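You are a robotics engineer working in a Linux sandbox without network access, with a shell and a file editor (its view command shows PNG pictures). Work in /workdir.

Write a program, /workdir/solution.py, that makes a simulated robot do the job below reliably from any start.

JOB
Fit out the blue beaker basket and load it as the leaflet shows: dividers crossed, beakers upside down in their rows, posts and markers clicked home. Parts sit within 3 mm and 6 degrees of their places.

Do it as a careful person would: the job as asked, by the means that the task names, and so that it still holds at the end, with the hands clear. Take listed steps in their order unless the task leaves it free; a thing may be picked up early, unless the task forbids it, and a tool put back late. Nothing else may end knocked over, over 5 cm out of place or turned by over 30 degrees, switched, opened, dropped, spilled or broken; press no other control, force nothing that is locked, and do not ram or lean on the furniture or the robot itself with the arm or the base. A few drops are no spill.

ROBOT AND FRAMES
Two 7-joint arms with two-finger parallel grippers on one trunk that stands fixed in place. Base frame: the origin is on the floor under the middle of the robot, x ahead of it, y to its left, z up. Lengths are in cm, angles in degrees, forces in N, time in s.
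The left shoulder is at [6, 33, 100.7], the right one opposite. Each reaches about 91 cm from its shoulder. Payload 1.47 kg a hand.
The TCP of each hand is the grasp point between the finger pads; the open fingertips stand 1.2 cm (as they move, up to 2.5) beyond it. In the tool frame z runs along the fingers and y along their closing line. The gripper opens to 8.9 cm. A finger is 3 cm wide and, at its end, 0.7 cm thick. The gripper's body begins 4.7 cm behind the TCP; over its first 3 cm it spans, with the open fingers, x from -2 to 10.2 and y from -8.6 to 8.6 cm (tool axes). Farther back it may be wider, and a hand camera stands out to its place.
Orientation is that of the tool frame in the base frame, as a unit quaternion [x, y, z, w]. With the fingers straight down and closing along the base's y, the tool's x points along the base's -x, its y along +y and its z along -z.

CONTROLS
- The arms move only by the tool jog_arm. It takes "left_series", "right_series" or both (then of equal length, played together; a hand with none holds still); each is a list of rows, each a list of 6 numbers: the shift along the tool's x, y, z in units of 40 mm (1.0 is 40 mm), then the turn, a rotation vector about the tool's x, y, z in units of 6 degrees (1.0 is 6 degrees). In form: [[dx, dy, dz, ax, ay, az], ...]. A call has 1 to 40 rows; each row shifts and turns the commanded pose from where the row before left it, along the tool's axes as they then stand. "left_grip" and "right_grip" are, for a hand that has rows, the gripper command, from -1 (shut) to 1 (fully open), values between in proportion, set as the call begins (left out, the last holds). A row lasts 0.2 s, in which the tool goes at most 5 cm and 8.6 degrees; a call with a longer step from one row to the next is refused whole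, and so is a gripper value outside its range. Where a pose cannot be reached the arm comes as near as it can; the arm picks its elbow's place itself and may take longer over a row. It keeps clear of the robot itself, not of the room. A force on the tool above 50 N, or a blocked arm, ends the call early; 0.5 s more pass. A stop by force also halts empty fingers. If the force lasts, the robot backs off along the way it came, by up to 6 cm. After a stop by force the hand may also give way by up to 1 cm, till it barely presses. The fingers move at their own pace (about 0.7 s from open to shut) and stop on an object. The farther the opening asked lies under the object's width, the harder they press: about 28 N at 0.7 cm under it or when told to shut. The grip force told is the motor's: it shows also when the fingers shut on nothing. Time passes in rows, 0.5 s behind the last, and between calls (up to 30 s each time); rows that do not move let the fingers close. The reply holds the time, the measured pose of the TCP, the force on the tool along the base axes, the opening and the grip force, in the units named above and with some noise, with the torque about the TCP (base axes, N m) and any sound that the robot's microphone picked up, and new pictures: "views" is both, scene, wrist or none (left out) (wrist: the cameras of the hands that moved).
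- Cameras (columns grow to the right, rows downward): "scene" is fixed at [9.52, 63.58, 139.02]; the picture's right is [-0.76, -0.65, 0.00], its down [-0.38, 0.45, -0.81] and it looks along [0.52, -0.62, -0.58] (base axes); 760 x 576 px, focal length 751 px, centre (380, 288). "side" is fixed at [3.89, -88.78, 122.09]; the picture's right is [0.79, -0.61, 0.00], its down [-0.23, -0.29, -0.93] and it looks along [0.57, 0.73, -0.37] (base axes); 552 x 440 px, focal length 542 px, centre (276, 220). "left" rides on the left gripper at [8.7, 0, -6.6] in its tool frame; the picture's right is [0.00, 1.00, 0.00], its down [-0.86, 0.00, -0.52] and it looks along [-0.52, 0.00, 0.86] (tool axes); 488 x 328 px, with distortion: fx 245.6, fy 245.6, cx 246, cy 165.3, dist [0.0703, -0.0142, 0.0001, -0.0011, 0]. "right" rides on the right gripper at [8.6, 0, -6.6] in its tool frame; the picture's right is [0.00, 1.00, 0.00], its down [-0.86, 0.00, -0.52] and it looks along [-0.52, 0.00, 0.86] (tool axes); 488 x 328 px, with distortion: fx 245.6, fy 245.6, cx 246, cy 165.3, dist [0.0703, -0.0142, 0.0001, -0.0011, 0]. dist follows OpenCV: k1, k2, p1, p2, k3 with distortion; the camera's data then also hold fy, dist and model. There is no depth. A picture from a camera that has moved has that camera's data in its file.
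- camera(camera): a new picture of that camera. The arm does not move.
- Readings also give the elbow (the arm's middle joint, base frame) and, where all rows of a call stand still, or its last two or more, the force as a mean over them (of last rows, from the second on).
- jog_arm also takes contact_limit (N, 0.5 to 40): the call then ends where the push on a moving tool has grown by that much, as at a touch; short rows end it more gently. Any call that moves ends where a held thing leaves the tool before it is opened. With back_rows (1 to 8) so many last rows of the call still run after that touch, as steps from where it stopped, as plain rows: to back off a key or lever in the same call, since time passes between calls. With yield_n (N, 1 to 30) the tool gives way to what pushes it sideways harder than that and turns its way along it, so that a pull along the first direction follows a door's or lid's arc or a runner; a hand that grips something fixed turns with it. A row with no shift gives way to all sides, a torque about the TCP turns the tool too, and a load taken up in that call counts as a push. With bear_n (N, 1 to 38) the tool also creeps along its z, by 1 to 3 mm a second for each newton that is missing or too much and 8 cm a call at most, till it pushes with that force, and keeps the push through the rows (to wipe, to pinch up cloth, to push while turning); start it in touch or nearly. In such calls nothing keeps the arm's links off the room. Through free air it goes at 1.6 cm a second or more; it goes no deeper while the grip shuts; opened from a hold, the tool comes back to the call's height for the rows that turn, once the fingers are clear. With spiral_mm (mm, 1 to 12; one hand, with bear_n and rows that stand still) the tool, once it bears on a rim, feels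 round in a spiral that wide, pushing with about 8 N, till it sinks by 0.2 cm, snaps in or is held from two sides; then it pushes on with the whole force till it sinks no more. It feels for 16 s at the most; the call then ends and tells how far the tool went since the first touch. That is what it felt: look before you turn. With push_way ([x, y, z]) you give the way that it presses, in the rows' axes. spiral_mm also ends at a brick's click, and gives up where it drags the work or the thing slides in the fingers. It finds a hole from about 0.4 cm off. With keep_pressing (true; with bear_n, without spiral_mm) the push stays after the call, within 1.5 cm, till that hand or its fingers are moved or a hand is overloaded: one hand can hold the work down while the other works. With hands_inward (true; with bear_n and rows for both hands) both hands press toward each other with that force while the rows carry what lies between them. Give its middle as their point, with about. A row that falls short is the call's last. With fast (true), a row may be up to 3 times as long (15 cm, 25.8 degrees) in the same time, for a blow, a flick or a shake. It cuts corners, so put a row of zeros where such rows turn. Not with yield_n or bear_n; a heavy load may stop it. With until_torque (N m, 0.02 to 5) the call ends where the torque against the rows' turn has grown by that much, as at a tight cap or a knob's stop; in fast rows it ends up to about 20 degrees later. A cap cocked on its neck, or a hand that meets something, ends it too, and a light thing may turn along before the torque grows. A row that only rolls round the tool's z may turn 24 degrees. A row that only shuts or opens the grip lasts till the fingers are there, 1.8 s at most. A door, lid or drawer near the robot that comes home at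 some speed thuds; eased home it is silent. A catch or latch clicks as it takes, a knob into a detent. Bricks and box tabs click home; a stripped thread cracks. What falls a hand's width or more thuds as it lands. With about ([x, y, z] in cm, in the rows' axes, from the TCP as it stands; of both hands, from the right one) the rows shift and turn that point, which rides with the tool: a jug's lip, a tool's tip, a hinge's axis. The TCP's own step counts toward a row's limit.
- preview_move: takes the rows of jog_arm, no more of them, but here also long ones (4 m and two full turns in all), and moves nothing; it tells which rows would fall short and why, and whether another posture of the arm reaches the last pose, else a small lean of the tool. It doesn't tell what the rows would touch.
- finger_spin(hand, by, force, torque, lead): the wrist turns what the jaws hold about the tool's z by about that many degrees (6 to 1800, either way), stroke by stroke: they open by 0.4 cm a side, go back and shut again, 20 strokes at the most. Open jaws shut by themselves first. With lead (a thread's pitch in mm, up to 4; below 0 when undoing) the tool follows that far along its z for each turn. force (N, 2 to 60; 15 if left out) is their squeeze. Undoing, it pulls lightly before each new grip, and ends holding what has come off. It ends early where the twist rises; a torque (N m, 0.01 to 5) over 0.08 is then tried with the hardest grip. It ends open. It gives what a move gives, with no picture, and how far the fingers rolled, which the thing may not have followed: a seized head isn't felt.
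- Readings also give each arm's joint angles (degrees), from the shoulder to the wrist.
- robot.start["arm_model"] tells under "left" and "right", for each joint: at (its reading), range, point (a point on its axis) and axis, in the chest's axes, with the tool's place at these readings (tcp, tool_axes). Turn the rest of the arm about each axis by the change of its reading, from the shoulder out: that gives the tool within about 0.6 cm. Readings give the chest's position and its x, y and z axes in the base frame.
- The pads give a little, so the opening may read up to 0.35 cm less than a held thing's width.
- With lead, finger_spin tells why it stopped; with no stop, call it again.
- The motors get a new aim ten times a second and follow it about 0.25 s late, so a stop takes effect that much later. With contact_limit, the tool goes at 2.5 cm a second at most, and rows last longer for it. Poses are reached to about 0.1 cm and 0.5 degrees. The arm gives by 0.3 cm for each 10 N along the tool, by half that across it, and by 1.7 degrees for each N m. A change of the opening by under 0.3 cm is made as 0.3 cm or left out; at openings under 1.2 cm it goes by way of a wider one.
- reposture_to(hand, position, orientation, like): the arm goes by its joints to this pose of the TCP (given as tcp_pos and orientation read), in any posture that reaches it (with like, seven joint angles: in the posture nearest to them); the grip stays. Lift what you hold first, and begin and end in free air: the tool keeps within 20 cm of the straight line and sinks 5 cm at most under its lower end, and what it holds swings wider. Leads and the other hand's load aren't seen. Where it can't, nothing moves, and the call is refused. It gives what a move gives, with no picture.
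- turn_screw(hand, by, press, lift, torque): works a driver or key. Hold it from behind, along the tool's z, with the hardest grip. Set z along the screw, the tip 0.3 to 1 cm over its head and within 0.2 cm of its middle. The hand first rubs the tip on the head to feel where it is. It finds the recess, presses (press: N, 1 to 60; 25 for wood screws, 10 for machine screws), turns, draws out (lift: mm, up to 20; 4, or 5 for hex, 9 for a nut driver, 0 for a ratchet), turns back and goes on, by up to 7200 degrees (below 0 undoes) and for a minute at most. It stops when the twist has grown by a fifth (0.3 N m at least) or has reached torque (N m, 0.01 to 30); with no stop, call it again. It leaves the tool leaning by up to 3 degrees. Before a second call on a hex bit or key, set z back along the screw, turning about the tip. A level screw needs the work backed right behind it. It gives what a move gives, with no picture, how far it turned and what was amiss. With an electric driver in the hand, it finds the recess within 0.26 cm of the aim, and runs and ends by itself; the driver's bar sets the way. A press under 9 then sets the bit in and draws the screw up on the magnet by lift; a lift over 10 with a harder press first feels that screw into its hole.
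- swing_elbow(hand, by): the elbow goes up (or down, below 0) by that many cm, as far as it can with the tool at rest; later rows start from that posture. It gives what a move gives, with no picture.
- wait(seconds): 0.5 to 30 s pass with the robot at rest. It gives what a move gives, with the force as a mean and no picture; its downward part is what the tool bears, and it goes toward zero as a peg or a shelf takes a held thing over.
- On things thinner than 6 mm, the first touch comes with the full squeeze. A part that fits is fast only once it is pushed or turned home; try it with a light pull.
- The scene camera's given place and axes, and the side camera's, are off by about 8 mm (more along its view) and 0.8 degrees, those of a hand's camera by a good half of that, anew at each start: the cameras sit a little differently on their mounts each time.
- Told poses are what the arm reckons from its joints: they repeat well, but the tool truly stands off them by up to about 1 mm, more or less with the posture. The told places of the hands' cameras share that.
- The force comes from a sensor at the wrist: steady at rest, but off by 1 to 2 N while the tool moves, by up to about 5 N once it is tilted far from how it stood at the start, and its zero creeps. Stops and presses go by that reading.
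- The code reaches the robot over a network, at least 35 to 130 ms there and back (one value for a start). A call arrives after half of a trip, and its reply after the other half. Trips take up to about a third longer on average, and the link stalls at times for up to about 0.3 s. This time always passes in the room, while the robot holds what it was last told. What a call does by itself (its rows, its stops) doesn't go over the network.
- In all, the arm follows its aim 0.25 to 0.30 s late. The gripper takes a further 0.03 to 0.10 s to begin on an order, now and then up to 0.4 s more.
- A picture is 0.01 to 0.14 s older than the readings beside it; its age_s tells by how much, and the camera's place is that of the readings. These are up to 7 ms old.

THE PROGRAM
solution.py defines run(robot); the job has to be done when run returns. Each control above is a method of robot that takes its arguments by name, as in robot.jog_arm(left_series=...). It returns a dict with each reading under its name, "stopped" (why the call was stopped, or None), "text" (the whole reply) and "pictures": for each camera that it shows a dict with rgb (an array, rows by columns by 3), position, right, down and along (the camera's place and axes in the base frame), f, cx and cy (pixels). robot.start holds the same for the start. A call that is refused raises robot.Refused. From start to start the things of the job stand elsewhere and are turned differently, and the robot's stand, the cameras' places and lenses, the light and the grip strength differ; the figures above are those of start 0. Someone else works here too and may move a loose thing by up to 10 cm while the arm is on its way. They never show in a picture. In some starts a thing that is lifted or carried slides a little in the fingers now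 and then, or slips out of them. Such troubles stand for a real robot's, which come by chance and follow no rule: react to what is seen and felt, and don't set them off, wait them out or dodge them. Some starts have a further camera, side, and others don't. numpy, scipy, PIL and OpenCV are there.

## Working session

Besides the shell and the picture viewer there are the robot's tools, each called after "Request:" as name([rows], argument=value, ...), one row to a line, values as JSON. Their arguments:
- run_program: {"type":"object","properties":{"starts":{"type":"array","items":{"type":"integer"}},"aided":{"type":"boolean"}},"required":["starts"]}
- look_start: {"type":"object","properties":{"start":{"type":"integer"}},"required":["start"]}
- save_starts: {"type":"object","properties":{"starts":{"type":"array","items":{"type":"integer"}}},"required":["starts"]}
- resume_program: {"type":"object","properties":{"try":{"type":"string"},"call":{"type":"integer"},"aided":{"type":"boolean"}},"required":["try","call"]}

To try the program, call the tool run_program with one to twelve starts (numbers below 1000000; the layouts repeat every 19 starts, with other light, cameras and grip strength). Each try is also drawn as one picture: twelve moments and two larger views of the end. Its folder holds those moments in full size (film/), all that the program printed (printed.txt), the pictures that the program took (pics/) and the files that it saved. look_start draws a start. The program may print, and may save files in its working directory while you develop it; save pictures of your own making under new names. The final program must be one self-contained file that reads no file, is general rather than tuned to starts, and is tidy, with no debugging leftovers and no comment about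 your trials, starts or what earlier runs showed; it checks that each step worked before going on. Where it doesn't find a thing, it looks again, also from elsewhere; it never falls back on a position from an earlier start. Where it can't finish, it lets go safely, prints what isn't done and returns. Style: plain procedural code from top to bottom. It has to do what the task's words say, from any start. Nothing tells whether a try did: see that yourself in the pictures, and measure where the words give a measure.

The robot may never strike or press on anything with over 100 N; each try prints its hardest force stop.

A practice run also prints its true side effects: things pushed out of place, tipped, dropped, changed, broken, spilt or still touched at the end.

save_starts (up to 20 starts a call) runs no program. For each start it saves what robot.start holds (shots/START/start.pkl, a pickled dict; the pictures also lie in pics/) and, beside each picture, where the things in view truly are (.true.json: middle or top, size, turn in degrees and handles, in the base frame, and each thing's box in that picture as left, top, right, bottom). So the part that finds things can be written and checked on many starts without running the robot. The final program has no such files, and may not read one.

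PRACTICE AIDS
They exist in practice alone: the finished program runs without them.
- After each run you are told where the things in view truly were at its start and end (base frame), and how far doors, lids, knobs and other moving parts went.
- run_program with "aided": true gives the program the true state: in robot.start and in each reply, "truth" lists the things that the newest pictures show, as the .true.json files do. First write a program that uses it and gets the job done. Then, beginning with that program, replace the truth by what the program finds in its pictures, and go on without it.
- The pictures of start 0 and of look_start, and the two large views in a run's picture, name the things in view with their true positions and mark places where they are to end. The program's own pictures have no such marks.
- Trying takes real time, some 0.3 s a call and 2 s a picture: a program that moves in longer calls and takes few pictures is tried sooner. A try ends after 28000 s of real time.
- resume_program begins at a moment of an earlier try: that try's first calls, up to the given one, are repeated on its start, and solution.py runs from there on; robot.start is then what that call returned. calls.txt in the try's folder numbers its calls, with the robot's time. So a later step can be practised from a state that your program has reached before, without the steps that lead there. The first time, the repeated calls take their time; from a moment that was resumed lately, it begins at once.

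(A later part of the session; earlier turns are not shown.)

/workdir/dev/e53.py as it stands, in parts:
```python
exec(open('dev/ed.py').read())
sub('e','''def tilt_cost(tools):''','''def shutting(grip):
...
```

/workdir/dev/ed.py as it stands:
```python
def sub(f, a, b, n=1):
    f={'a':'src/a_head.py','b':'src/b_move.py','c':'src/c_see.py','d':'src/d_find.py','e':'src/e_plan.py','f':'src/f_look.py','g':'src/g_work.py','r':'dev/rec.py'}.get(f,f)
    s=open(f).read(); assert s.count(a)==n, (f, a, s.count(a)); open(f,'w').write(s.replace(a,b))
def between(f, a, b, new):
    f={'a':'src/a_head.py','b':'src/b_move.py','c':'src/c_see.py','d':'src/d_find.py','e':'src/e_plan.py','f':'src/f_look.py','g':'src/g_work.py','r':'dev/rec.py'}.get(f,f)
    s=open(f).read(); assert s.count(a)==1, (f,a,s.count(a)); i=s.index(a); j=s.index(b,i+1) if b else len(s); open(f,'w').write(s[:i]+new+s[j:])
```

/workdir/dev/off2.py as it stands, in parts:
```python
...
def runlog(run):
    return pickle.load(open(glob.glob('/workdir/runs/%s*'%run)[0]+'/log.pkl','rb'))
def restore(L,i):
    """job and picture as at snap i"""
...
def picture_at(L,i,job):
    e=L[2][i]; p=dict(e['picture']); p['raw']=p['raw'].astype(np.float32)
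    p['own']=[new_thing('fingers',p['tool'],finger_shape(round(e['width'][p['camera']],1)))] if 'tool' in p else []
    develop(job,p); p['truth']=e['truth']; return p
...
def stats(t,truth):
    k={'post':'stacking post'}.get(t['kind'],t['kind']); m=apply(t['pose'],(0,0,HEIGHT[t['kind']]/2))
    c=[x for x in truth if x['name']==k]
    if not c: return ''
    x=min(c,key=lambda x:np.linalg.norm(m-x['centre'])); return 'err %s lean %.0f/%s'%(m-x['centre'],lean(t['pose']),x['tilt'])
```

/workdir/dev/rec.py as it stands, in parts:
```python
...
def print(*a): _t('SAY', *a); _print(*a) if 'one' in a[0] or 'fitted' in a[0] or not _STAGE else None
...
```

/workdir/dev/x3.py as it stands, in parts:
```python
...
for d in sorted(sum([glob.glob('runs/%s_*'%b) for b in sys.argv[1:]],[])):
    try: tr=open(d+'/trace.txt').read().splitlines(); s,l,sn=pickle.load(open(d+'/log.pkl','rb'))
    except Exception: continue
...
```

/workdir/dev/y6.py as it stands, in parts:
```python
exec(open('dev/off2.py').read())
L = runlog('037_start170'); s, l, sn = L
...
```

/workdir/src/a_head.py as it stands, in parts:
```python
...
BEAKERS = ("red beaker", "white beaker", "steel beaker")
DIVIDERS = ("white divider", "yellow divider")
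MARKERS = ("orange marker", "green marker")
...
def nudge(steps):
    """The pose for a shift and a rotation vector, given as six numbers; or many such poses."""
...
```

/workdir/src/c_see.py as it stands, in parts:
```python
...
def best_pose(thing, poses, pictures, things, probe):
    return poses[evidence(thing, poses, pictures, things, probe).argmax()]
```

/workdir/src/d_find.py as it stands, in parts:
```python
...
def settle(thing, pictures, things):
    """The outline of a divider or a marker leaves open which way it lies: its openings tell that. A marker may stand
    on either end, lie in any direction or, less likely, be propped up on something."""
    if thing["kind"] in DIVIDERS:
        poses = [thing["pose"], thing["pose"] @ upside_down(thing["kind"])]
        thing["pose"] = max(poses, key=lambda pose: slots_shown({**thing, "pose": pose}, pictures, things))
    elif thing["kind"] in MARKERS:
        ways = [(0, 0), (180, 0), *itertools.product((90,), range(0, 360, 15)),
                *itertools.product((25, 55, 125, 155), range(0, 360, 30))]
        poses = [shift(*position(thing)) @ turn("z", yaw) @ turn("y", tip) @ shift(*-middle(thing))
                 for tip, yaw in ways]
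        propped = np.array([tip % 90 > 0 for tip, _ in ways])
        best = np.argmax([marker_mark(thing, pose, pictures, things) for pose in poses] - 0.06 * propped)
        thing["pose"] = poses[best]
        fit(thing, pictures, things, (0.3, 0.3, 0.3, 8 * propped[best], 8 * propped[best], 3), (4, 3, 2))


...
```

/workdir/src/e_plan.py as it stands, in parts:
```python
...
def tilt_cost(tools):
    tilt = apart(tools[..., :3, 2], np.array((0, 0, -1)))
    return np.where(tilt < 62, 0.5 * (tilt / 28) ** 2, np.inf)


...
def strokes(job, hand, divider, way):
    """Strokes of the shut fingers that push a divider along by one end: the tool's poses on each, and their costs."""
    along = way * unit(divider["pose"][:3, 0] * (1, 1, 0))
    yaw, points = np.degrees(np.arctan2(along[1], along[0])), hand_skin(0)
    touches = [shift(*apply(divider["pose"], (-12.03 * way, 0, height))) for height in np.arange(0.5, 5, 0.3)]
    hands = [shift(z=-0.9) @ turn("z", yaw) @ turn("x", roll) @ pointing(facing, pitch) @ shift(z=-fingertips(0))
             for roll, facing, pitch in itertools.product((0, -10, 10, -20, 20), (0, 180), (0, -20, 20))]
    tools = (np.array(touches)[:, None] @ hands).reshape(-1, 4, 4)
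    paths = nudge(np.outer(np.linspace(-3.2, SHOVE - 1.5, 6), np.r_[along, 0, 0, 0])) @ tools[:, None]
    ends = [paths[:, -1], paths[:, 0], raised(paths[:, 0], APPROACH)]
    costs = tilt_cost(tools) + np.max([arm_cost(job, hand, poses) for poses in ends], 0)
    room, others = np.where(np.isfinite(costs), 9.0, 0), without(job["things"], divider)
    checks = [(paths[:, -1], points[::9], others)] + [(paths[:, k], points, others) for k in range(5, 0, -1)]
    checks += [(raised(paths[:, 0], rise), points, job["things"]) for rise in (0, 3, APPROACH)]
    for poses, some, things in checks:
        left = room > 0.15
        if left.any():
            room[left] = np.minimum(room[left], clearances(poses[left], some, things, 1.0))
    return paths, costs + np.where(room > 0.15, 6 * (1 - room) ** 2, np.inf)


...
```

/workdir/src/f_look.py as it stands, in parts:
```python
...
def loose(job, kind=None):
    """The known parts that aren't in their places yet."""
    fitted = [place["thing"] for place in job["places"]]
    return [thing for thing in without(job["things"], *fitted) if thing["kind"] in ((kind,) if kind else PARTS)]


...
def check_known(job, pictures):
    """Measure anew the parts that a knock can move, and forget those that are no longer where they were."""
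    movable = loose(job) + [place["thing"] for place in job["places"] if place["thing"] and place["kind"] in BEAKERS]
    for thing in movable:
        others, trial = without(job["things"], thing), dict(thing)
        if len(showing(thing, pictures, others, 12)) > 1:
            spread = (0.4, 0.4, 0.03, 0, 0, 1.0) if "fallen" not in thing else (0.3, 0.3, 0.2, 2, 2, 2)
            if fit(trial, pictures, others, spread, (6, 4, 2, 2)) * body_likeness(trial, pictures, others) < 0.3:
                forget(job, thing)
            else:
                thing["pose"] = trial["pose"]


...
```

View /workdir/runs/037_start170/film/05_254s.png

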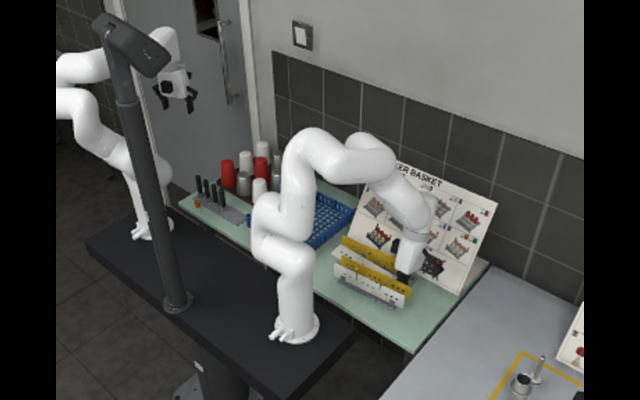

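View /workdir/v/b.png

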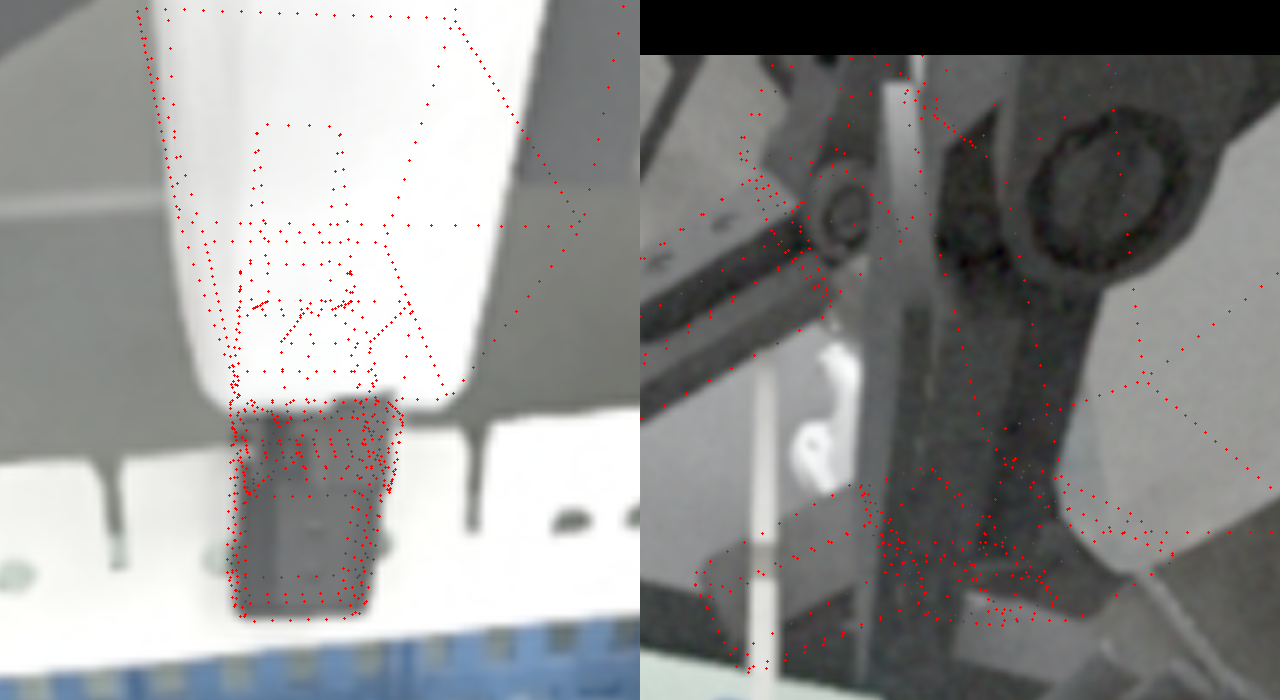

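```bash
cd /workdir && python - <<'EOF'
exec(open('dev/ed.py').read())
sub('e', 'costs = tilt_cost(tools) + np.max(', 'costs = tilt_cost(tools) + 15 * tools[:, 2, 1] ** 2 + np.max(')
sub('f', '''            spread = (0.4, 0.4, 0.03, 0, 0, 1.0) if "fallen" not in thing else (0.3, 0.3, 0.2, 2, 2, 2)
''', '''            if thing["kind"] in DIVIDERS:
                slid = thing["pose"] @ nudge([(x, 0, 0, 0, 0, 0) for x in np.arange(-8, 8.1, 0.25)])
                trial["pose"] = best_pose(thing, slid, pictures, others, 0.3)
            spread = (0.4, 0.4, 0.03, 0, 0, 1.0) if "fallen" not in thing else (0.3, 0.3, 0.2, 2, 2, 2)
''')
EOF
cat > dev/y7.py <<'EOF'
exec(open('dev/off2.py').read())
import re
for d in sys.argv[1:]:
  for d in sorted(glob.glob('runs/%s*' % d)):
    try: tr = open(d + '/trace.txt').read()
    except Exception: continue
    groups = re.findall(r'pics look_again (\[.*?\])\n(?:.*\n){0,6}?.*pics look_around (\[.*?\])\n(?:.*known.*\n)*?.*known \w+ divider', tr)
    if not groups: continue
    L = runlog(d[5:])
    for a, b in groups[:4]:
        idx = eval(b) + eval(a)
        job, _ = restore(L, idx[0]); pics = [picture_at(L, i, job) for i in idx]
        truth = sum([p['truth'] or [] for p in pics], []); out = []
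        D = [t for t in loose(job) if t['kind'] in DIVIDERS]; old = [stats(t, truth) for t in D]
        job['things'] = [t for t in job['things'] if t['kind'] not in BEAKERS + MARKERS + ('post',)]
        for p in job['places']:
            if p['kind'] not in DIVIDERS: p['thing'] = None
        check_known(job, pics)
        for t, o in zip(D, old): out.append(t['kind'][0] + ' ' + o[4:].split(' lean')[0] + '>' + (stats(t, truth)[4:].split(' lean')[0] if any(t is u for u in job['things']) else 'gone'))
        print(d[5:], idx[0], re.sub(r' +', ' ', ' | '.join(out)), flush=True)
EOF
timeout 500 python dev/y7.py 037 034 02 2>&1 | head -60
```

```text
037_start170 4 y [-0.16 0. 0.06]>[ 0.03 -0.04 0.09] | y [-0.23 -0.04 0.08]>[-0.01 -0.03 0.1 ] | w [-0.11 -0.05 0.07]>[ 0.85 -7.92 0.07]
037_start170 14 y [ 0.53 -4.64 0.09]>[0.04 0.06 0.09] | y [-0.01 -0.03 0.1 ]>[-0.03 0.01 0.11] | w [ 0.05 -0.1 0.08]>[ 0.07 -0.16 0.08]
037_start170 25 y [ 0.49 -4.21 0.09]>[-0.01 -0.01 0.12] | y [-0.03 0.01 0.11]>[ 0.09 -1.42 0.12] | w [ 0.07 -0.16 0.08]>[ 0.32 -3. 0.09]
037_start170 36 y [ 0.37 -3.85 0.12]>[-0.05 -0.07 0.14] | y [-0.05 0.01 0.13]>[-0.05 -0.02 0.15] | w [ 0.02 -0.08 0.09]>[ 0. -0.19 0.08]
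034_start156 16 y [0.05 0.06 0.07]>[0.03 0.05 0.06] | y [0.06 0.05 0.06]>[0.06 0.04 0.07] | w [0.05 0.02 0.08]>[0.05 0.05 0.1 ]
020_start105 16 y [-0.07 -0.01 0.03]>[-0.04 -0.02 0.07] | y [ 0.02 -0. 0.02]>[ 0.05 -0.05 0.05] | w [-0.02 -0.06 0.03]>[-0.01 -0.1 0.08]
020_start105 149 y [ 0.02 -0.06 0.13]>[-0.02 0.08 0.12]
020_start105 160 y [-0.02 0.08 0.12]>[-0.09 0.02 0.23]
020_start105 172 y [-0.09 0.02 0.23]>[-0.08 0.06 0.26]
020_start106 20 y [-0.01 -0.08 0.09]>[-0.07 -0.06 0.11] | y [ 0. -0.07 -0. ]>[-0.04 -0.08 0. ] | w [ 0.01 -0.1 0.07]>[-0.08 -0.2 0.08]
020_start107 16 y [0.08 0.03 0.12]>[0.02 0.06 0.15] | y [0.04 0.08 0.15]>[-0.01 0.14 0.16] | w [ 0.51 -1.29 0.13]>[0.11 0.03 0.17]
020_start107 44 y [0.22 0.16 0.16]>[0.1 0.02 0.2 ] | y [0.3 0.04 0.16]>[ 0.07 -0. 0.19]
020_start109 16 y [-0. 0.01 -0. ]>[ 0. 0.06 -0.02] | y [ 0.04 -0.04 0.02]>[0.01 0.11 0.01] | w [-0.05 -0.02 0.01]>[-0.04 0. 0. ]
020_start109 27 y [-0.1 0.06 -0.02]>[ 0.03 -0.02 -0.01] | y [-0.09 0.11 0.01]>[ 0.01 -0.1 0.03]
020_start109 38 y [ 0.03 -0.02 -0.01]>[-0.04 -0.03 -0.03] | y [ 0.01 -0.09 0.03]>[-0.07 -0. 0.04]
020_start109 48 y [-0.04 -0.02 -0.03]>[-0.03 -0.03 -0.04] | y [-0.07 -0. 0.04]>[-0.03 -0.03 0.04]
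020_start111 16 y [ 0.08 -0.1 0.07]>[ 0.12 -0.21 0.06] | y [ 0.12 -0.06 0.15]>[ 0.12 -0.02 0.14] | w [0.02 0.02 0.17]>[ 0.06 -0.15 0.16]
020_start111 210 y [ 0.02 -0.07 0.16]>[-0.1 -0.23 0.14]
020_start111 232 y [-0.06 -0.03 0.28]>gone
020_start111 245 y [-0.08 0.03 0.33]>gone
026_start109 5 w [-0.17 0.07 0.19]>[-0.08 -0.02 0.16]
026_start109 21 w [-0.09 -0.01 0.06]>[-0.05 -0.01 0.09]
026_start109 35 w [-0.06 -0.01 0.09]>[-0.09 0.04 0.05]
026_start109 49 w [-0.09 0.04 0.05]>[0.02 0.03 0.2 ]
027_start109 5 w [-0.17 0.07 0.19]>[ 0.03 -0.06 0.22]
027_start109 30 w [-0.07 -0.07 0.03]>[0. 0.03 0.19]
027_start109 43 w [0. 0.03 0.18]>[-0.11 -0.09 -0.02]
027_start109 55 w [-0.11 -0.09 -0.03]>[ 0.01 -0.08 0.12]
028_start116 16 y [0.06 0. 0. ]>[ 0.11 -0.03 0.01] | y [-0.03 -0. -0.02]>[ 0.01 -8.16 -0.02] | w [0.04 0.05 0.03]>[ 0.11 -0.18 0.02]
028_start116 64 y [ 0.2 -0.16 0.01]>[ 0.15 -0.04 0.02]
028_start117 16 y [-0.06 0.01 0.07]>[-0. -0.02 0.07] | y [-0.05 -0.02 0.04]>[ 0.02 -0.05 0.05] | w [-0.11 -0. 0.07]>[-0.05 -0.03 0.09]
029_start124 19 y [ 0.38 -0.04 0.13]>[-0.01 -0.02 0.15] | y [0.36 0.03 0.11]>[-0.03 -0.05 0.12]
029_start125 29 y [ 0.14 -0.03 0.08]>[-0.06 -0.06 0.06]
029_start126 19 y [0.05 0.13 0.12]>[0.11 0.1 0.13] | y [0.09 0.14 0.16]>[ 1.72 -5.2 0.16]
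029_start126 31 y [0.11 0.1 0.13]>[0.18 0.12 0.18] | y [ 0.16 -0.01 0.16]>[0.28 0.11 0.17]
029_start127 22 y [-0.07 0.13 0.04]>[0.02 0.04 0.02]
029_start130 22 y [ 0.33 -0.04 -0. ]>[-1.09 -3.8 -0. ]
029_start131 25 y [0.39 0.01 0.05]>[-0.02 -0.09 0.06] | y [0.4 0.03 0.08]>[ 0. -0.05 0.08]
029_start132 16 y [-0.11 -0.1 0.02]>[-0.06 -0.08 0.03] | y [-0.09 -0.1 0.03]>[-0.04 -0.03 0.06] | w [ 0.06 -0.02 -0.04]>[-0. -0.19 -0.04]
029_start133 16 y [-0.02 -0.03 -0.03]>[-0.05 -0.09 -0.01] | y [-0.01 -0.01 -0.03]>[-0.05 -0.09 -0.01] | w [-0.01 -0.03 -0.02]>[-0.02 -0.12 0.01]
```

```bash
cd /workdir; ls; wc -l src/*.py; ls dev | head -100; cat dev/y7.py
```

```text
__pycache__
dev
old
pics
runs
shots
solution.py
src
start0
v
   310 src/a_head.py
   275 src/b_move.py
   255 src/c_see.py
   297 src/d_find.py
   331 src/e_plan.py
   242 src/f_look.py
   497 src/g_work.py
  2207 total
cal003.pkl
cal1.py
cal2.py
cal2_start1.pkl
cal2_start10.pkl
cal2_start11.pkl
cal2_start12.pkl
cal2_start13.pkl
cal2_start16.pkl
cal2_start17.pkl
cal2_start18.pkl
cal2_start5.pkl
cal2_start6.pkl
cal_start1.pkl
cal_start10.pkl
cal_start11.pkl
cal_start12.pkl
cal_start13.pkl
cal_start16.pkl
cal_start17.pkl
cal_start18.pkl
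cal_start5.pkl
cal_start6.pkl
calls.py
cams003.pkl
chk.py
col1.py
cr.py
dry.py
e1.py
e2.py
e3.py
e4.py
e50.py
e51.py
e52.py
e53.py
ed.py
ends.py
ends2.py
ends3.py
fk.py
geo.py
graft.py
jl.py
lg.py
lib0.py
m1.py
meas.py
mk.sh
ml.py
mock.py
mont.py
off.py
off2.py
ov.py
p1.py
p2.py
p3.py
post.py
rec.py
res.sh
sn.py
stop.py
strip.py
t1.py
t10.py
t11.py
t12.py
t2.py
t3.py
t4.py
t5.py
t6.py
t7.py
t8.py
t9.py
things_start1.pkl
things_start10.pkl
things_start11.pkl
things_start12.pkl
things_start13.pkl
things_start16.pkl
things_start17.pkl
things_start18.pkl
things_start5.pkl
things_start6.pkl
tq.sh
tr.sh
u1.py
u10.py
u11.py
u12.py
u13.py
u14.py
u15.py
u16.py
u17.py
u18.py
u19.py
exec(open('dev/off2.py').read())
import re
for d in sys.argv[1:]:
  for d in sorted(glob.glob('runs/%s*' % d)):
    try: tr = open(d + '/trace.txt').read()
    except Exception: continue
    groups = re.findall(r'pics look_again (\[.*?\])\n(?:.*\n){0,6}?.*pics look_around (\[.*?\])\n(?:.*known.*\n)*?.*known \w+ divider', tr)
    if not groups: continue
    L = runlog(d[5:])
    for a, b in groups[:4]:
        idx = eval(b) + eval(a)
        job, _ = restore(L, idx[0]); pics = [picture_at(L, i, job) for i in idx]
        truth = sum([p['truth'] or [] for p in pics], []); out = []
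        D = [t for t in loose(job) if t['kind'] in DIVIDERS]; old = [stats(t, truth) for t in D]
        job['things'] = [t for t in job['things'] if t['kind'] not in BEAKERS + MARKERS + ('post',)]
        for p in job['places']:
            if p['kind'] not in DIVIDERS: p['thing'] = None
        check_known(job, pics)
        for t, o in zip(D, old): out.append(t['kind'][0] + ' ' + o[4:].split(' lean')[0] + '>' + (stats(t, truth)[4:].split(' lean')[0] if any(t is u for u in job['things']) else 'gone'))
        print(d[5:], idx[0], re.sub(r' +', ' ', ' | '.join(out)), flush=True)
```

```bash
cd /workdir; cat src/f_look.py
```

```text
# ---------------------------------------------------------------- looking about

# Views of a hand's camera: the point that it faces, told from the basket's middle, its distance, yaw and pitch.
BASKET_VIEWS = {"right": ((0, 0, 36, -25, -10), (0, 0, 28, -15, 15), (0, 0, 33, -130, -5)),
                "left": ((0, 0, 36, 0, -10), (0, 0, 28, 10, 15), (0, 0, 33, 110, -5))}
TABLE_VIEWS = {"left": ((-2, 28, 40, 95, -10), (-8, 24, 40, 25, -10), (8, 24, 36, 25, 0)),
               "right": ((-4, -33, 36, -100, -5), (-5, -34, 36, -35, 0))}
OVERVIEWS = {"right": ((0, 0, 38, -25, -10), (0, 0, 36, -130, -5)), "left": ((0, 0, 38, 10, -10), (0, 0, 36, 110, -5))}


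def look_about(job, views, swing=0, above=TALLEST):
    """Take pictures from some views, keeping above anything unknown that may stand on the table."""
    pictures = []
    blanket = new_thing("blanket", shift(z=job["level"]), [box((0, 150), (-150, 150), (-9, above))])
    job["things"].append(blanket)
    for hand in views:
        park(job, other(hand))
        for x, y, distance, yaw, pitch in views[hand]:
            go_and_face(job, hand, job["centre"] + (x, y, 0), distance, yaw + swing, pitch)
            pictures.append(snap(job, hand))
    job["things"] = without(job["things"], blanket)
    return pictures


def look_around(job, point, distance, swing=0, above=TALLEST):
    """Take pictures of a point on the table from several sides."""
    x, y = point[:2] - job["centre"][:2]
    near, far = HANDS if point[1] > 0 else HANDS[::-1]
    side = 1 if near == "left" else -1
    views = {far: [(x, y, distance, -30 * side, 0)] if abs(point[1]) < 25 else [],
             near: [(x, y, distance, yaw * side, pitch) for yaw, pitch in ((-70, 0), (25, -15), (115, 0))]}
    return look_about(job, views, swing, above)


def measure_basket(job, pictures, guess):
    """Calibrate the hand cameras on the basket. Gives its pose, or None if the pictures don't agree on one."""
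    balance_colours(job, guess, pictures)
    for picture in pictures:
        develop(job, picture)
    if not all(seat_camera(job, hand, [p for p in pictures if p["camera"] == hand]) for hand in HANDS):
        return None
    sightings = []
    for picture in pictures:
        develop(job, picture)
        basket = new_thing("basket", guess)
        match = fit(basket, [picture], [], (1, 1, 1, 1, 1, 2), (6, 4, 3, 2, 2)) if sightings else 0
        pose, match = (basket["pose"], match) if match > 0.75 else basket_in(picture, guess)
        if match > 0.7:
            sightings.append((picture, pose))
            guess = pose
    if len(sightings) < 5:
        return None
    pose, mismatch = calibrate(job, sightings)
    for picture in pictures:
        develop(job, picture)
    return pose if mismatch < 5 else None


def stands_upright(marker, pictures, things):
    """Whether the pictures bear out that a marker stands on its open end. If not, it needs a closer look."""
    trial, views = dict(marker), showing(marker, pictures, things, 30)
    if len(views) > 1:
        settle(trial, views, things)
    return len(views) > 1 and lean(trial["pose"]) < 6


def survey(job):
    """Find the basket, the scenery and the parts. Tells whether the basket was found."""
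    pictures = [new_picture(job, camera, shot) for camera, shot in job["robot"].start["pictures"].items()]
    for attempt in range(4):
        guess = rough_basket(pictures)
        job["centre"], job["level"] = guess[:3, 3], guess[2, 3]
        table = shift(*job["centre"]) @ shift(-24, 44, 0)
        job["things"] = [new_thing("wall", table), new_thing("leaflet", table @ shift(25, -57, 0))]
        if attempt == 0:
            park(job, "left", 50)
            park(job, "right", 300)
        pictures = look_about(job, BASKET_VIEWS, 15 * attempt)
        pose = measure_basket(job, pictures, guess)
        if pose is not None:
            job["basket"] = new_thing("basket", pose)
            job["centre"], job["level"] = pose[:3, 3].copy(), pose[2, 3]
            pictures += look_about(job, TABLE_VIEWS)
            job["things"] = [job["basket"]] + find_scenery(job["basket"], pictures)
            job["table"] = job["things"][1]
            for kind in PARTS:
                search_upright(job, kind, pictures, missing(job, kind), 0.3)
            groups = [[thing for thing in loose(job) if family(thing["kind"]) == name] for name in STANDS]
            job["things"] += [stand_under(group) for group in groups if len(group) > 1]
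            for marker in [thing for thing in loose(job) if thing["kind"] in MARKERS]:
                if not stands_upright(marker, pictures, without(job["things"], marker)):
                    forget(job, marker)
            find_all_fallen(job, PARTS, pictures, 200)
            return True
        pictures = pictures[-2:] + [snap(job, "scene")]
    return False


def loose(job, kind=None):
    """The known parts that aren't in their places yet."""
    fitted = [place["thing"] for place in job["places"]]
    return [thing for thing in without(job["things"], *fitted) if thing["kind"] in ((kind,) if kind else PARTS)]


def missing(job, kind):
    """How many parts of a kind have not been found."""
    return sum(place["kind"] == kind for place in job["places"]) - sum(thing["kind"] == kind for thing in job["things"])


def vacate(job, thing):
    for place in job["places"]:
        if place["thing"] is thing:
            place["thing"] = None


def forget(job, thing):
    vacate(job, thing)
    job["things"] = without(job["things"], thing)
    job["last seen"][thing["kind"]] = position(thing)


def goal_of(job, place):
    return job["basket"]["pose"] @ place["pose"]


def misplacement(job, thing, place):
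    """How far a part's middle is from its place, and by how much it is turned out of it."""
    goal = goal_of(job, place)
    angles = [apart(goal[:3, 2], thing["pose"][:3, 2])]
    if thing["kind"] in DIVIDERS:
        angles.append(90 - abs(90 - apart(goal[:3, 0], thing["pose"][:3, 0])))
    return np.linalg.norm(position(thing) - apply(goal, middle(thing))), max(angles)


def set_basket(job, pose):
    """The basket has a new pose, and so has all that is in it."""
    move = pose @ inverse(job["basket"]["pose"])
    for thing in [job["basket"]] + [place["thing"] for place in job["places"] if place["thing"] is not None]:
        thing["pose"] = move @ thing["pose"]


def follow_basket(job, pictures):
    """Bring the basket's pose up to date from some pictures. Tells whether they show it about where it was."""
    others = without(job["things"], job["basket"])
    basket = dict(job["basket"])
    match = fit(basket, pictures, others, (0.5, 0.5, 0, 0, 0, 1), (6, 4, 2, 2))
    rim = quality(new_thing("basket", basket["pose"], basket["shape"][GRID_BARS:]), pictures, others)
    if match + rim < 0.8 or rim < 0.4:
        return False
    set_basket(job, basket["pose"])
    return True


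def find_basket_again(job, pictures):
    """Look for the basket within a hand's length of where it was. Tells whether it was found."""
    if not follow_basket(job, pictures):
        pose = best_pose(BASKET_BLOCK, around(job["basket"]["pose"], 14, 1.0, range(-40, 41, 5)), pictures, [], 0.9)
        model = new_thing("basket", pose)
        poses = around(pose, 2.5, 0.25, range(-4, 5, 2))
        tries = [new_thing("basket", pose) for pose in peaks(poses, evidence(model, poses, pictures, [], 0.2), 0.9, 6)]
        marks = [fit(basket, pictures, [], (1, 1, 0, 0, 0, 2), (4, 3, 2, 2)) for basket in tries]
        if marks:
            set_basket(job, tries[np.argmax(marks)]["pose"])
    return follow_basket(job, pictures)


def check_known(job, pictures):
    """Measure anew the parts that a knock can move, and forget those that are no longer where they were."""
    movable = loose(job) + [place["thing"] for place in job["places"] if place["thing"] and place["kind"] in BEAKERS]
    for thing in movable:
        others, trial = without(job["things"], thing), dict(thing)
        if len(showing(thing, pictures, others, 12)) > 1:
            if thing["kind"] in DIVIDERS:
                slid = thing["pose"] @ nudge([(x, 0, 0, 0, 0, 0) for x in np.arange(-8, 8.1, 0.25)])
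                trial["pose"] = best_pose(thing, slid, pictures, others, 0.3)
            spread = (0.4, 0.4, 0.03, 0, 0, 1.0) if "fallen" not in thing else (0.3, 0.3, 0.2, 2, 2, 2)
            if fit(trial, pictures, others, spread, (6, 4, 2, 2)) * body_likeness(trial, pictures, others) < 0.3:
                forget(job, thing)
            else:
                thing["pose"] = trial["pose"]


def check_beakers(job):
    """A beaker fills a place if it stands well within the limits there. Once the work has gone on to the posts,
    it keeps the place unless it has left them."""
    gone_on = any(place["tries"] for place in job["places"] if place["kind"] == "post")
    for place in job["places"]:
        if place["kind"] in BEAKERS:
            limit = 0.3 if gone_on and place["thing"] else 0.2 if place["tries"] < 3 else 0.26
            place["thing"] = next((thing for thing in job["things"] if thing["kind"] == place["kind"]
                                   and np.all(np.less(misplacement(job, thing, place), (limit, 4)))), None)


def find_fallen(job, kind, pictures, radius):
    """Search some pictures for a fallen part, and make sure of it from close by. Tells whether it was found."""
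    tried = []
    for mark, thing in search_fallen(job, kind, pictures, job["last seen"].get(kind, job["centre"]), radius):
        spot = position(thing)
        if mark > 0.15 and len(tried) < 2 and all(np.linalg.norm(spot - earlier) > 6 for earlier in tried):
            tried.append(spot)
            top = apply(thing["pose"], part_skin(kind))[:, 2].max() - job["level"]
            distance = {"divider": 30, "marker": 17}.get(family(kind), 23) + spot[2] - job["level"]
            close = look_around(job, spot, distance, 45, top + 1)
            views = close + showing(thing, pictures, job["things"], 12)[:3]
            size = HEIGHT[kind] + (10 if kind in DIVIDERS else 2)
            for mark, found in search_fallen(job, kind, views, spot, size)[:1]:
                if mark > 0.37:
                    settle(found, close, job["things"])
                    rest_on_table(job, found, close)
                    standing = kind not in DIVIDERS and lean(found["pose"]) < 6
                    found["pose"] = shift(*position(found) - middle(found)) if standing else found["pose"]
                    job["things"].append({**found, "fallen": True})
                    return True
    return False


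def find_all_fallen(job, kinds, pictures, radius):
    for kind in kinds:
        while missing(job, kind) and find_fallen(job, kind, pictures, radius):
            pass


def look_again(job, near, swing=0):
    """Things aren't where they were: look for them near a point, and then all over the table. What was lost first
    is looked for first, since it may lie on top of other parts."""
    kinds = sorted(PARTS, key=lambda kind: not missing(job, kind))
    pictures = look_about(job, OVERVIEWS, swing, 16)
    find_basket_again(job, pictures)
    pictures = look_around(job, near, 36, swing, 16) + pictures
    for radius in (22, 200):
        if radius > 100:
            pictures += look_about(job, TABLE_VIEWS, swing, 16)
        check_known(job, pictures)
        for kind in PARTS:
            if missing(job, kind) and kind not in MARKERS:
                search_upright(job, kind, pictures, missing(job, kind), 0.5, 3)
        find_all_fallen(job, kinds, pictures, radius)
        if not any(missing(job, kind) for kind in PARTS):
            break
    check_beakers(job)
```

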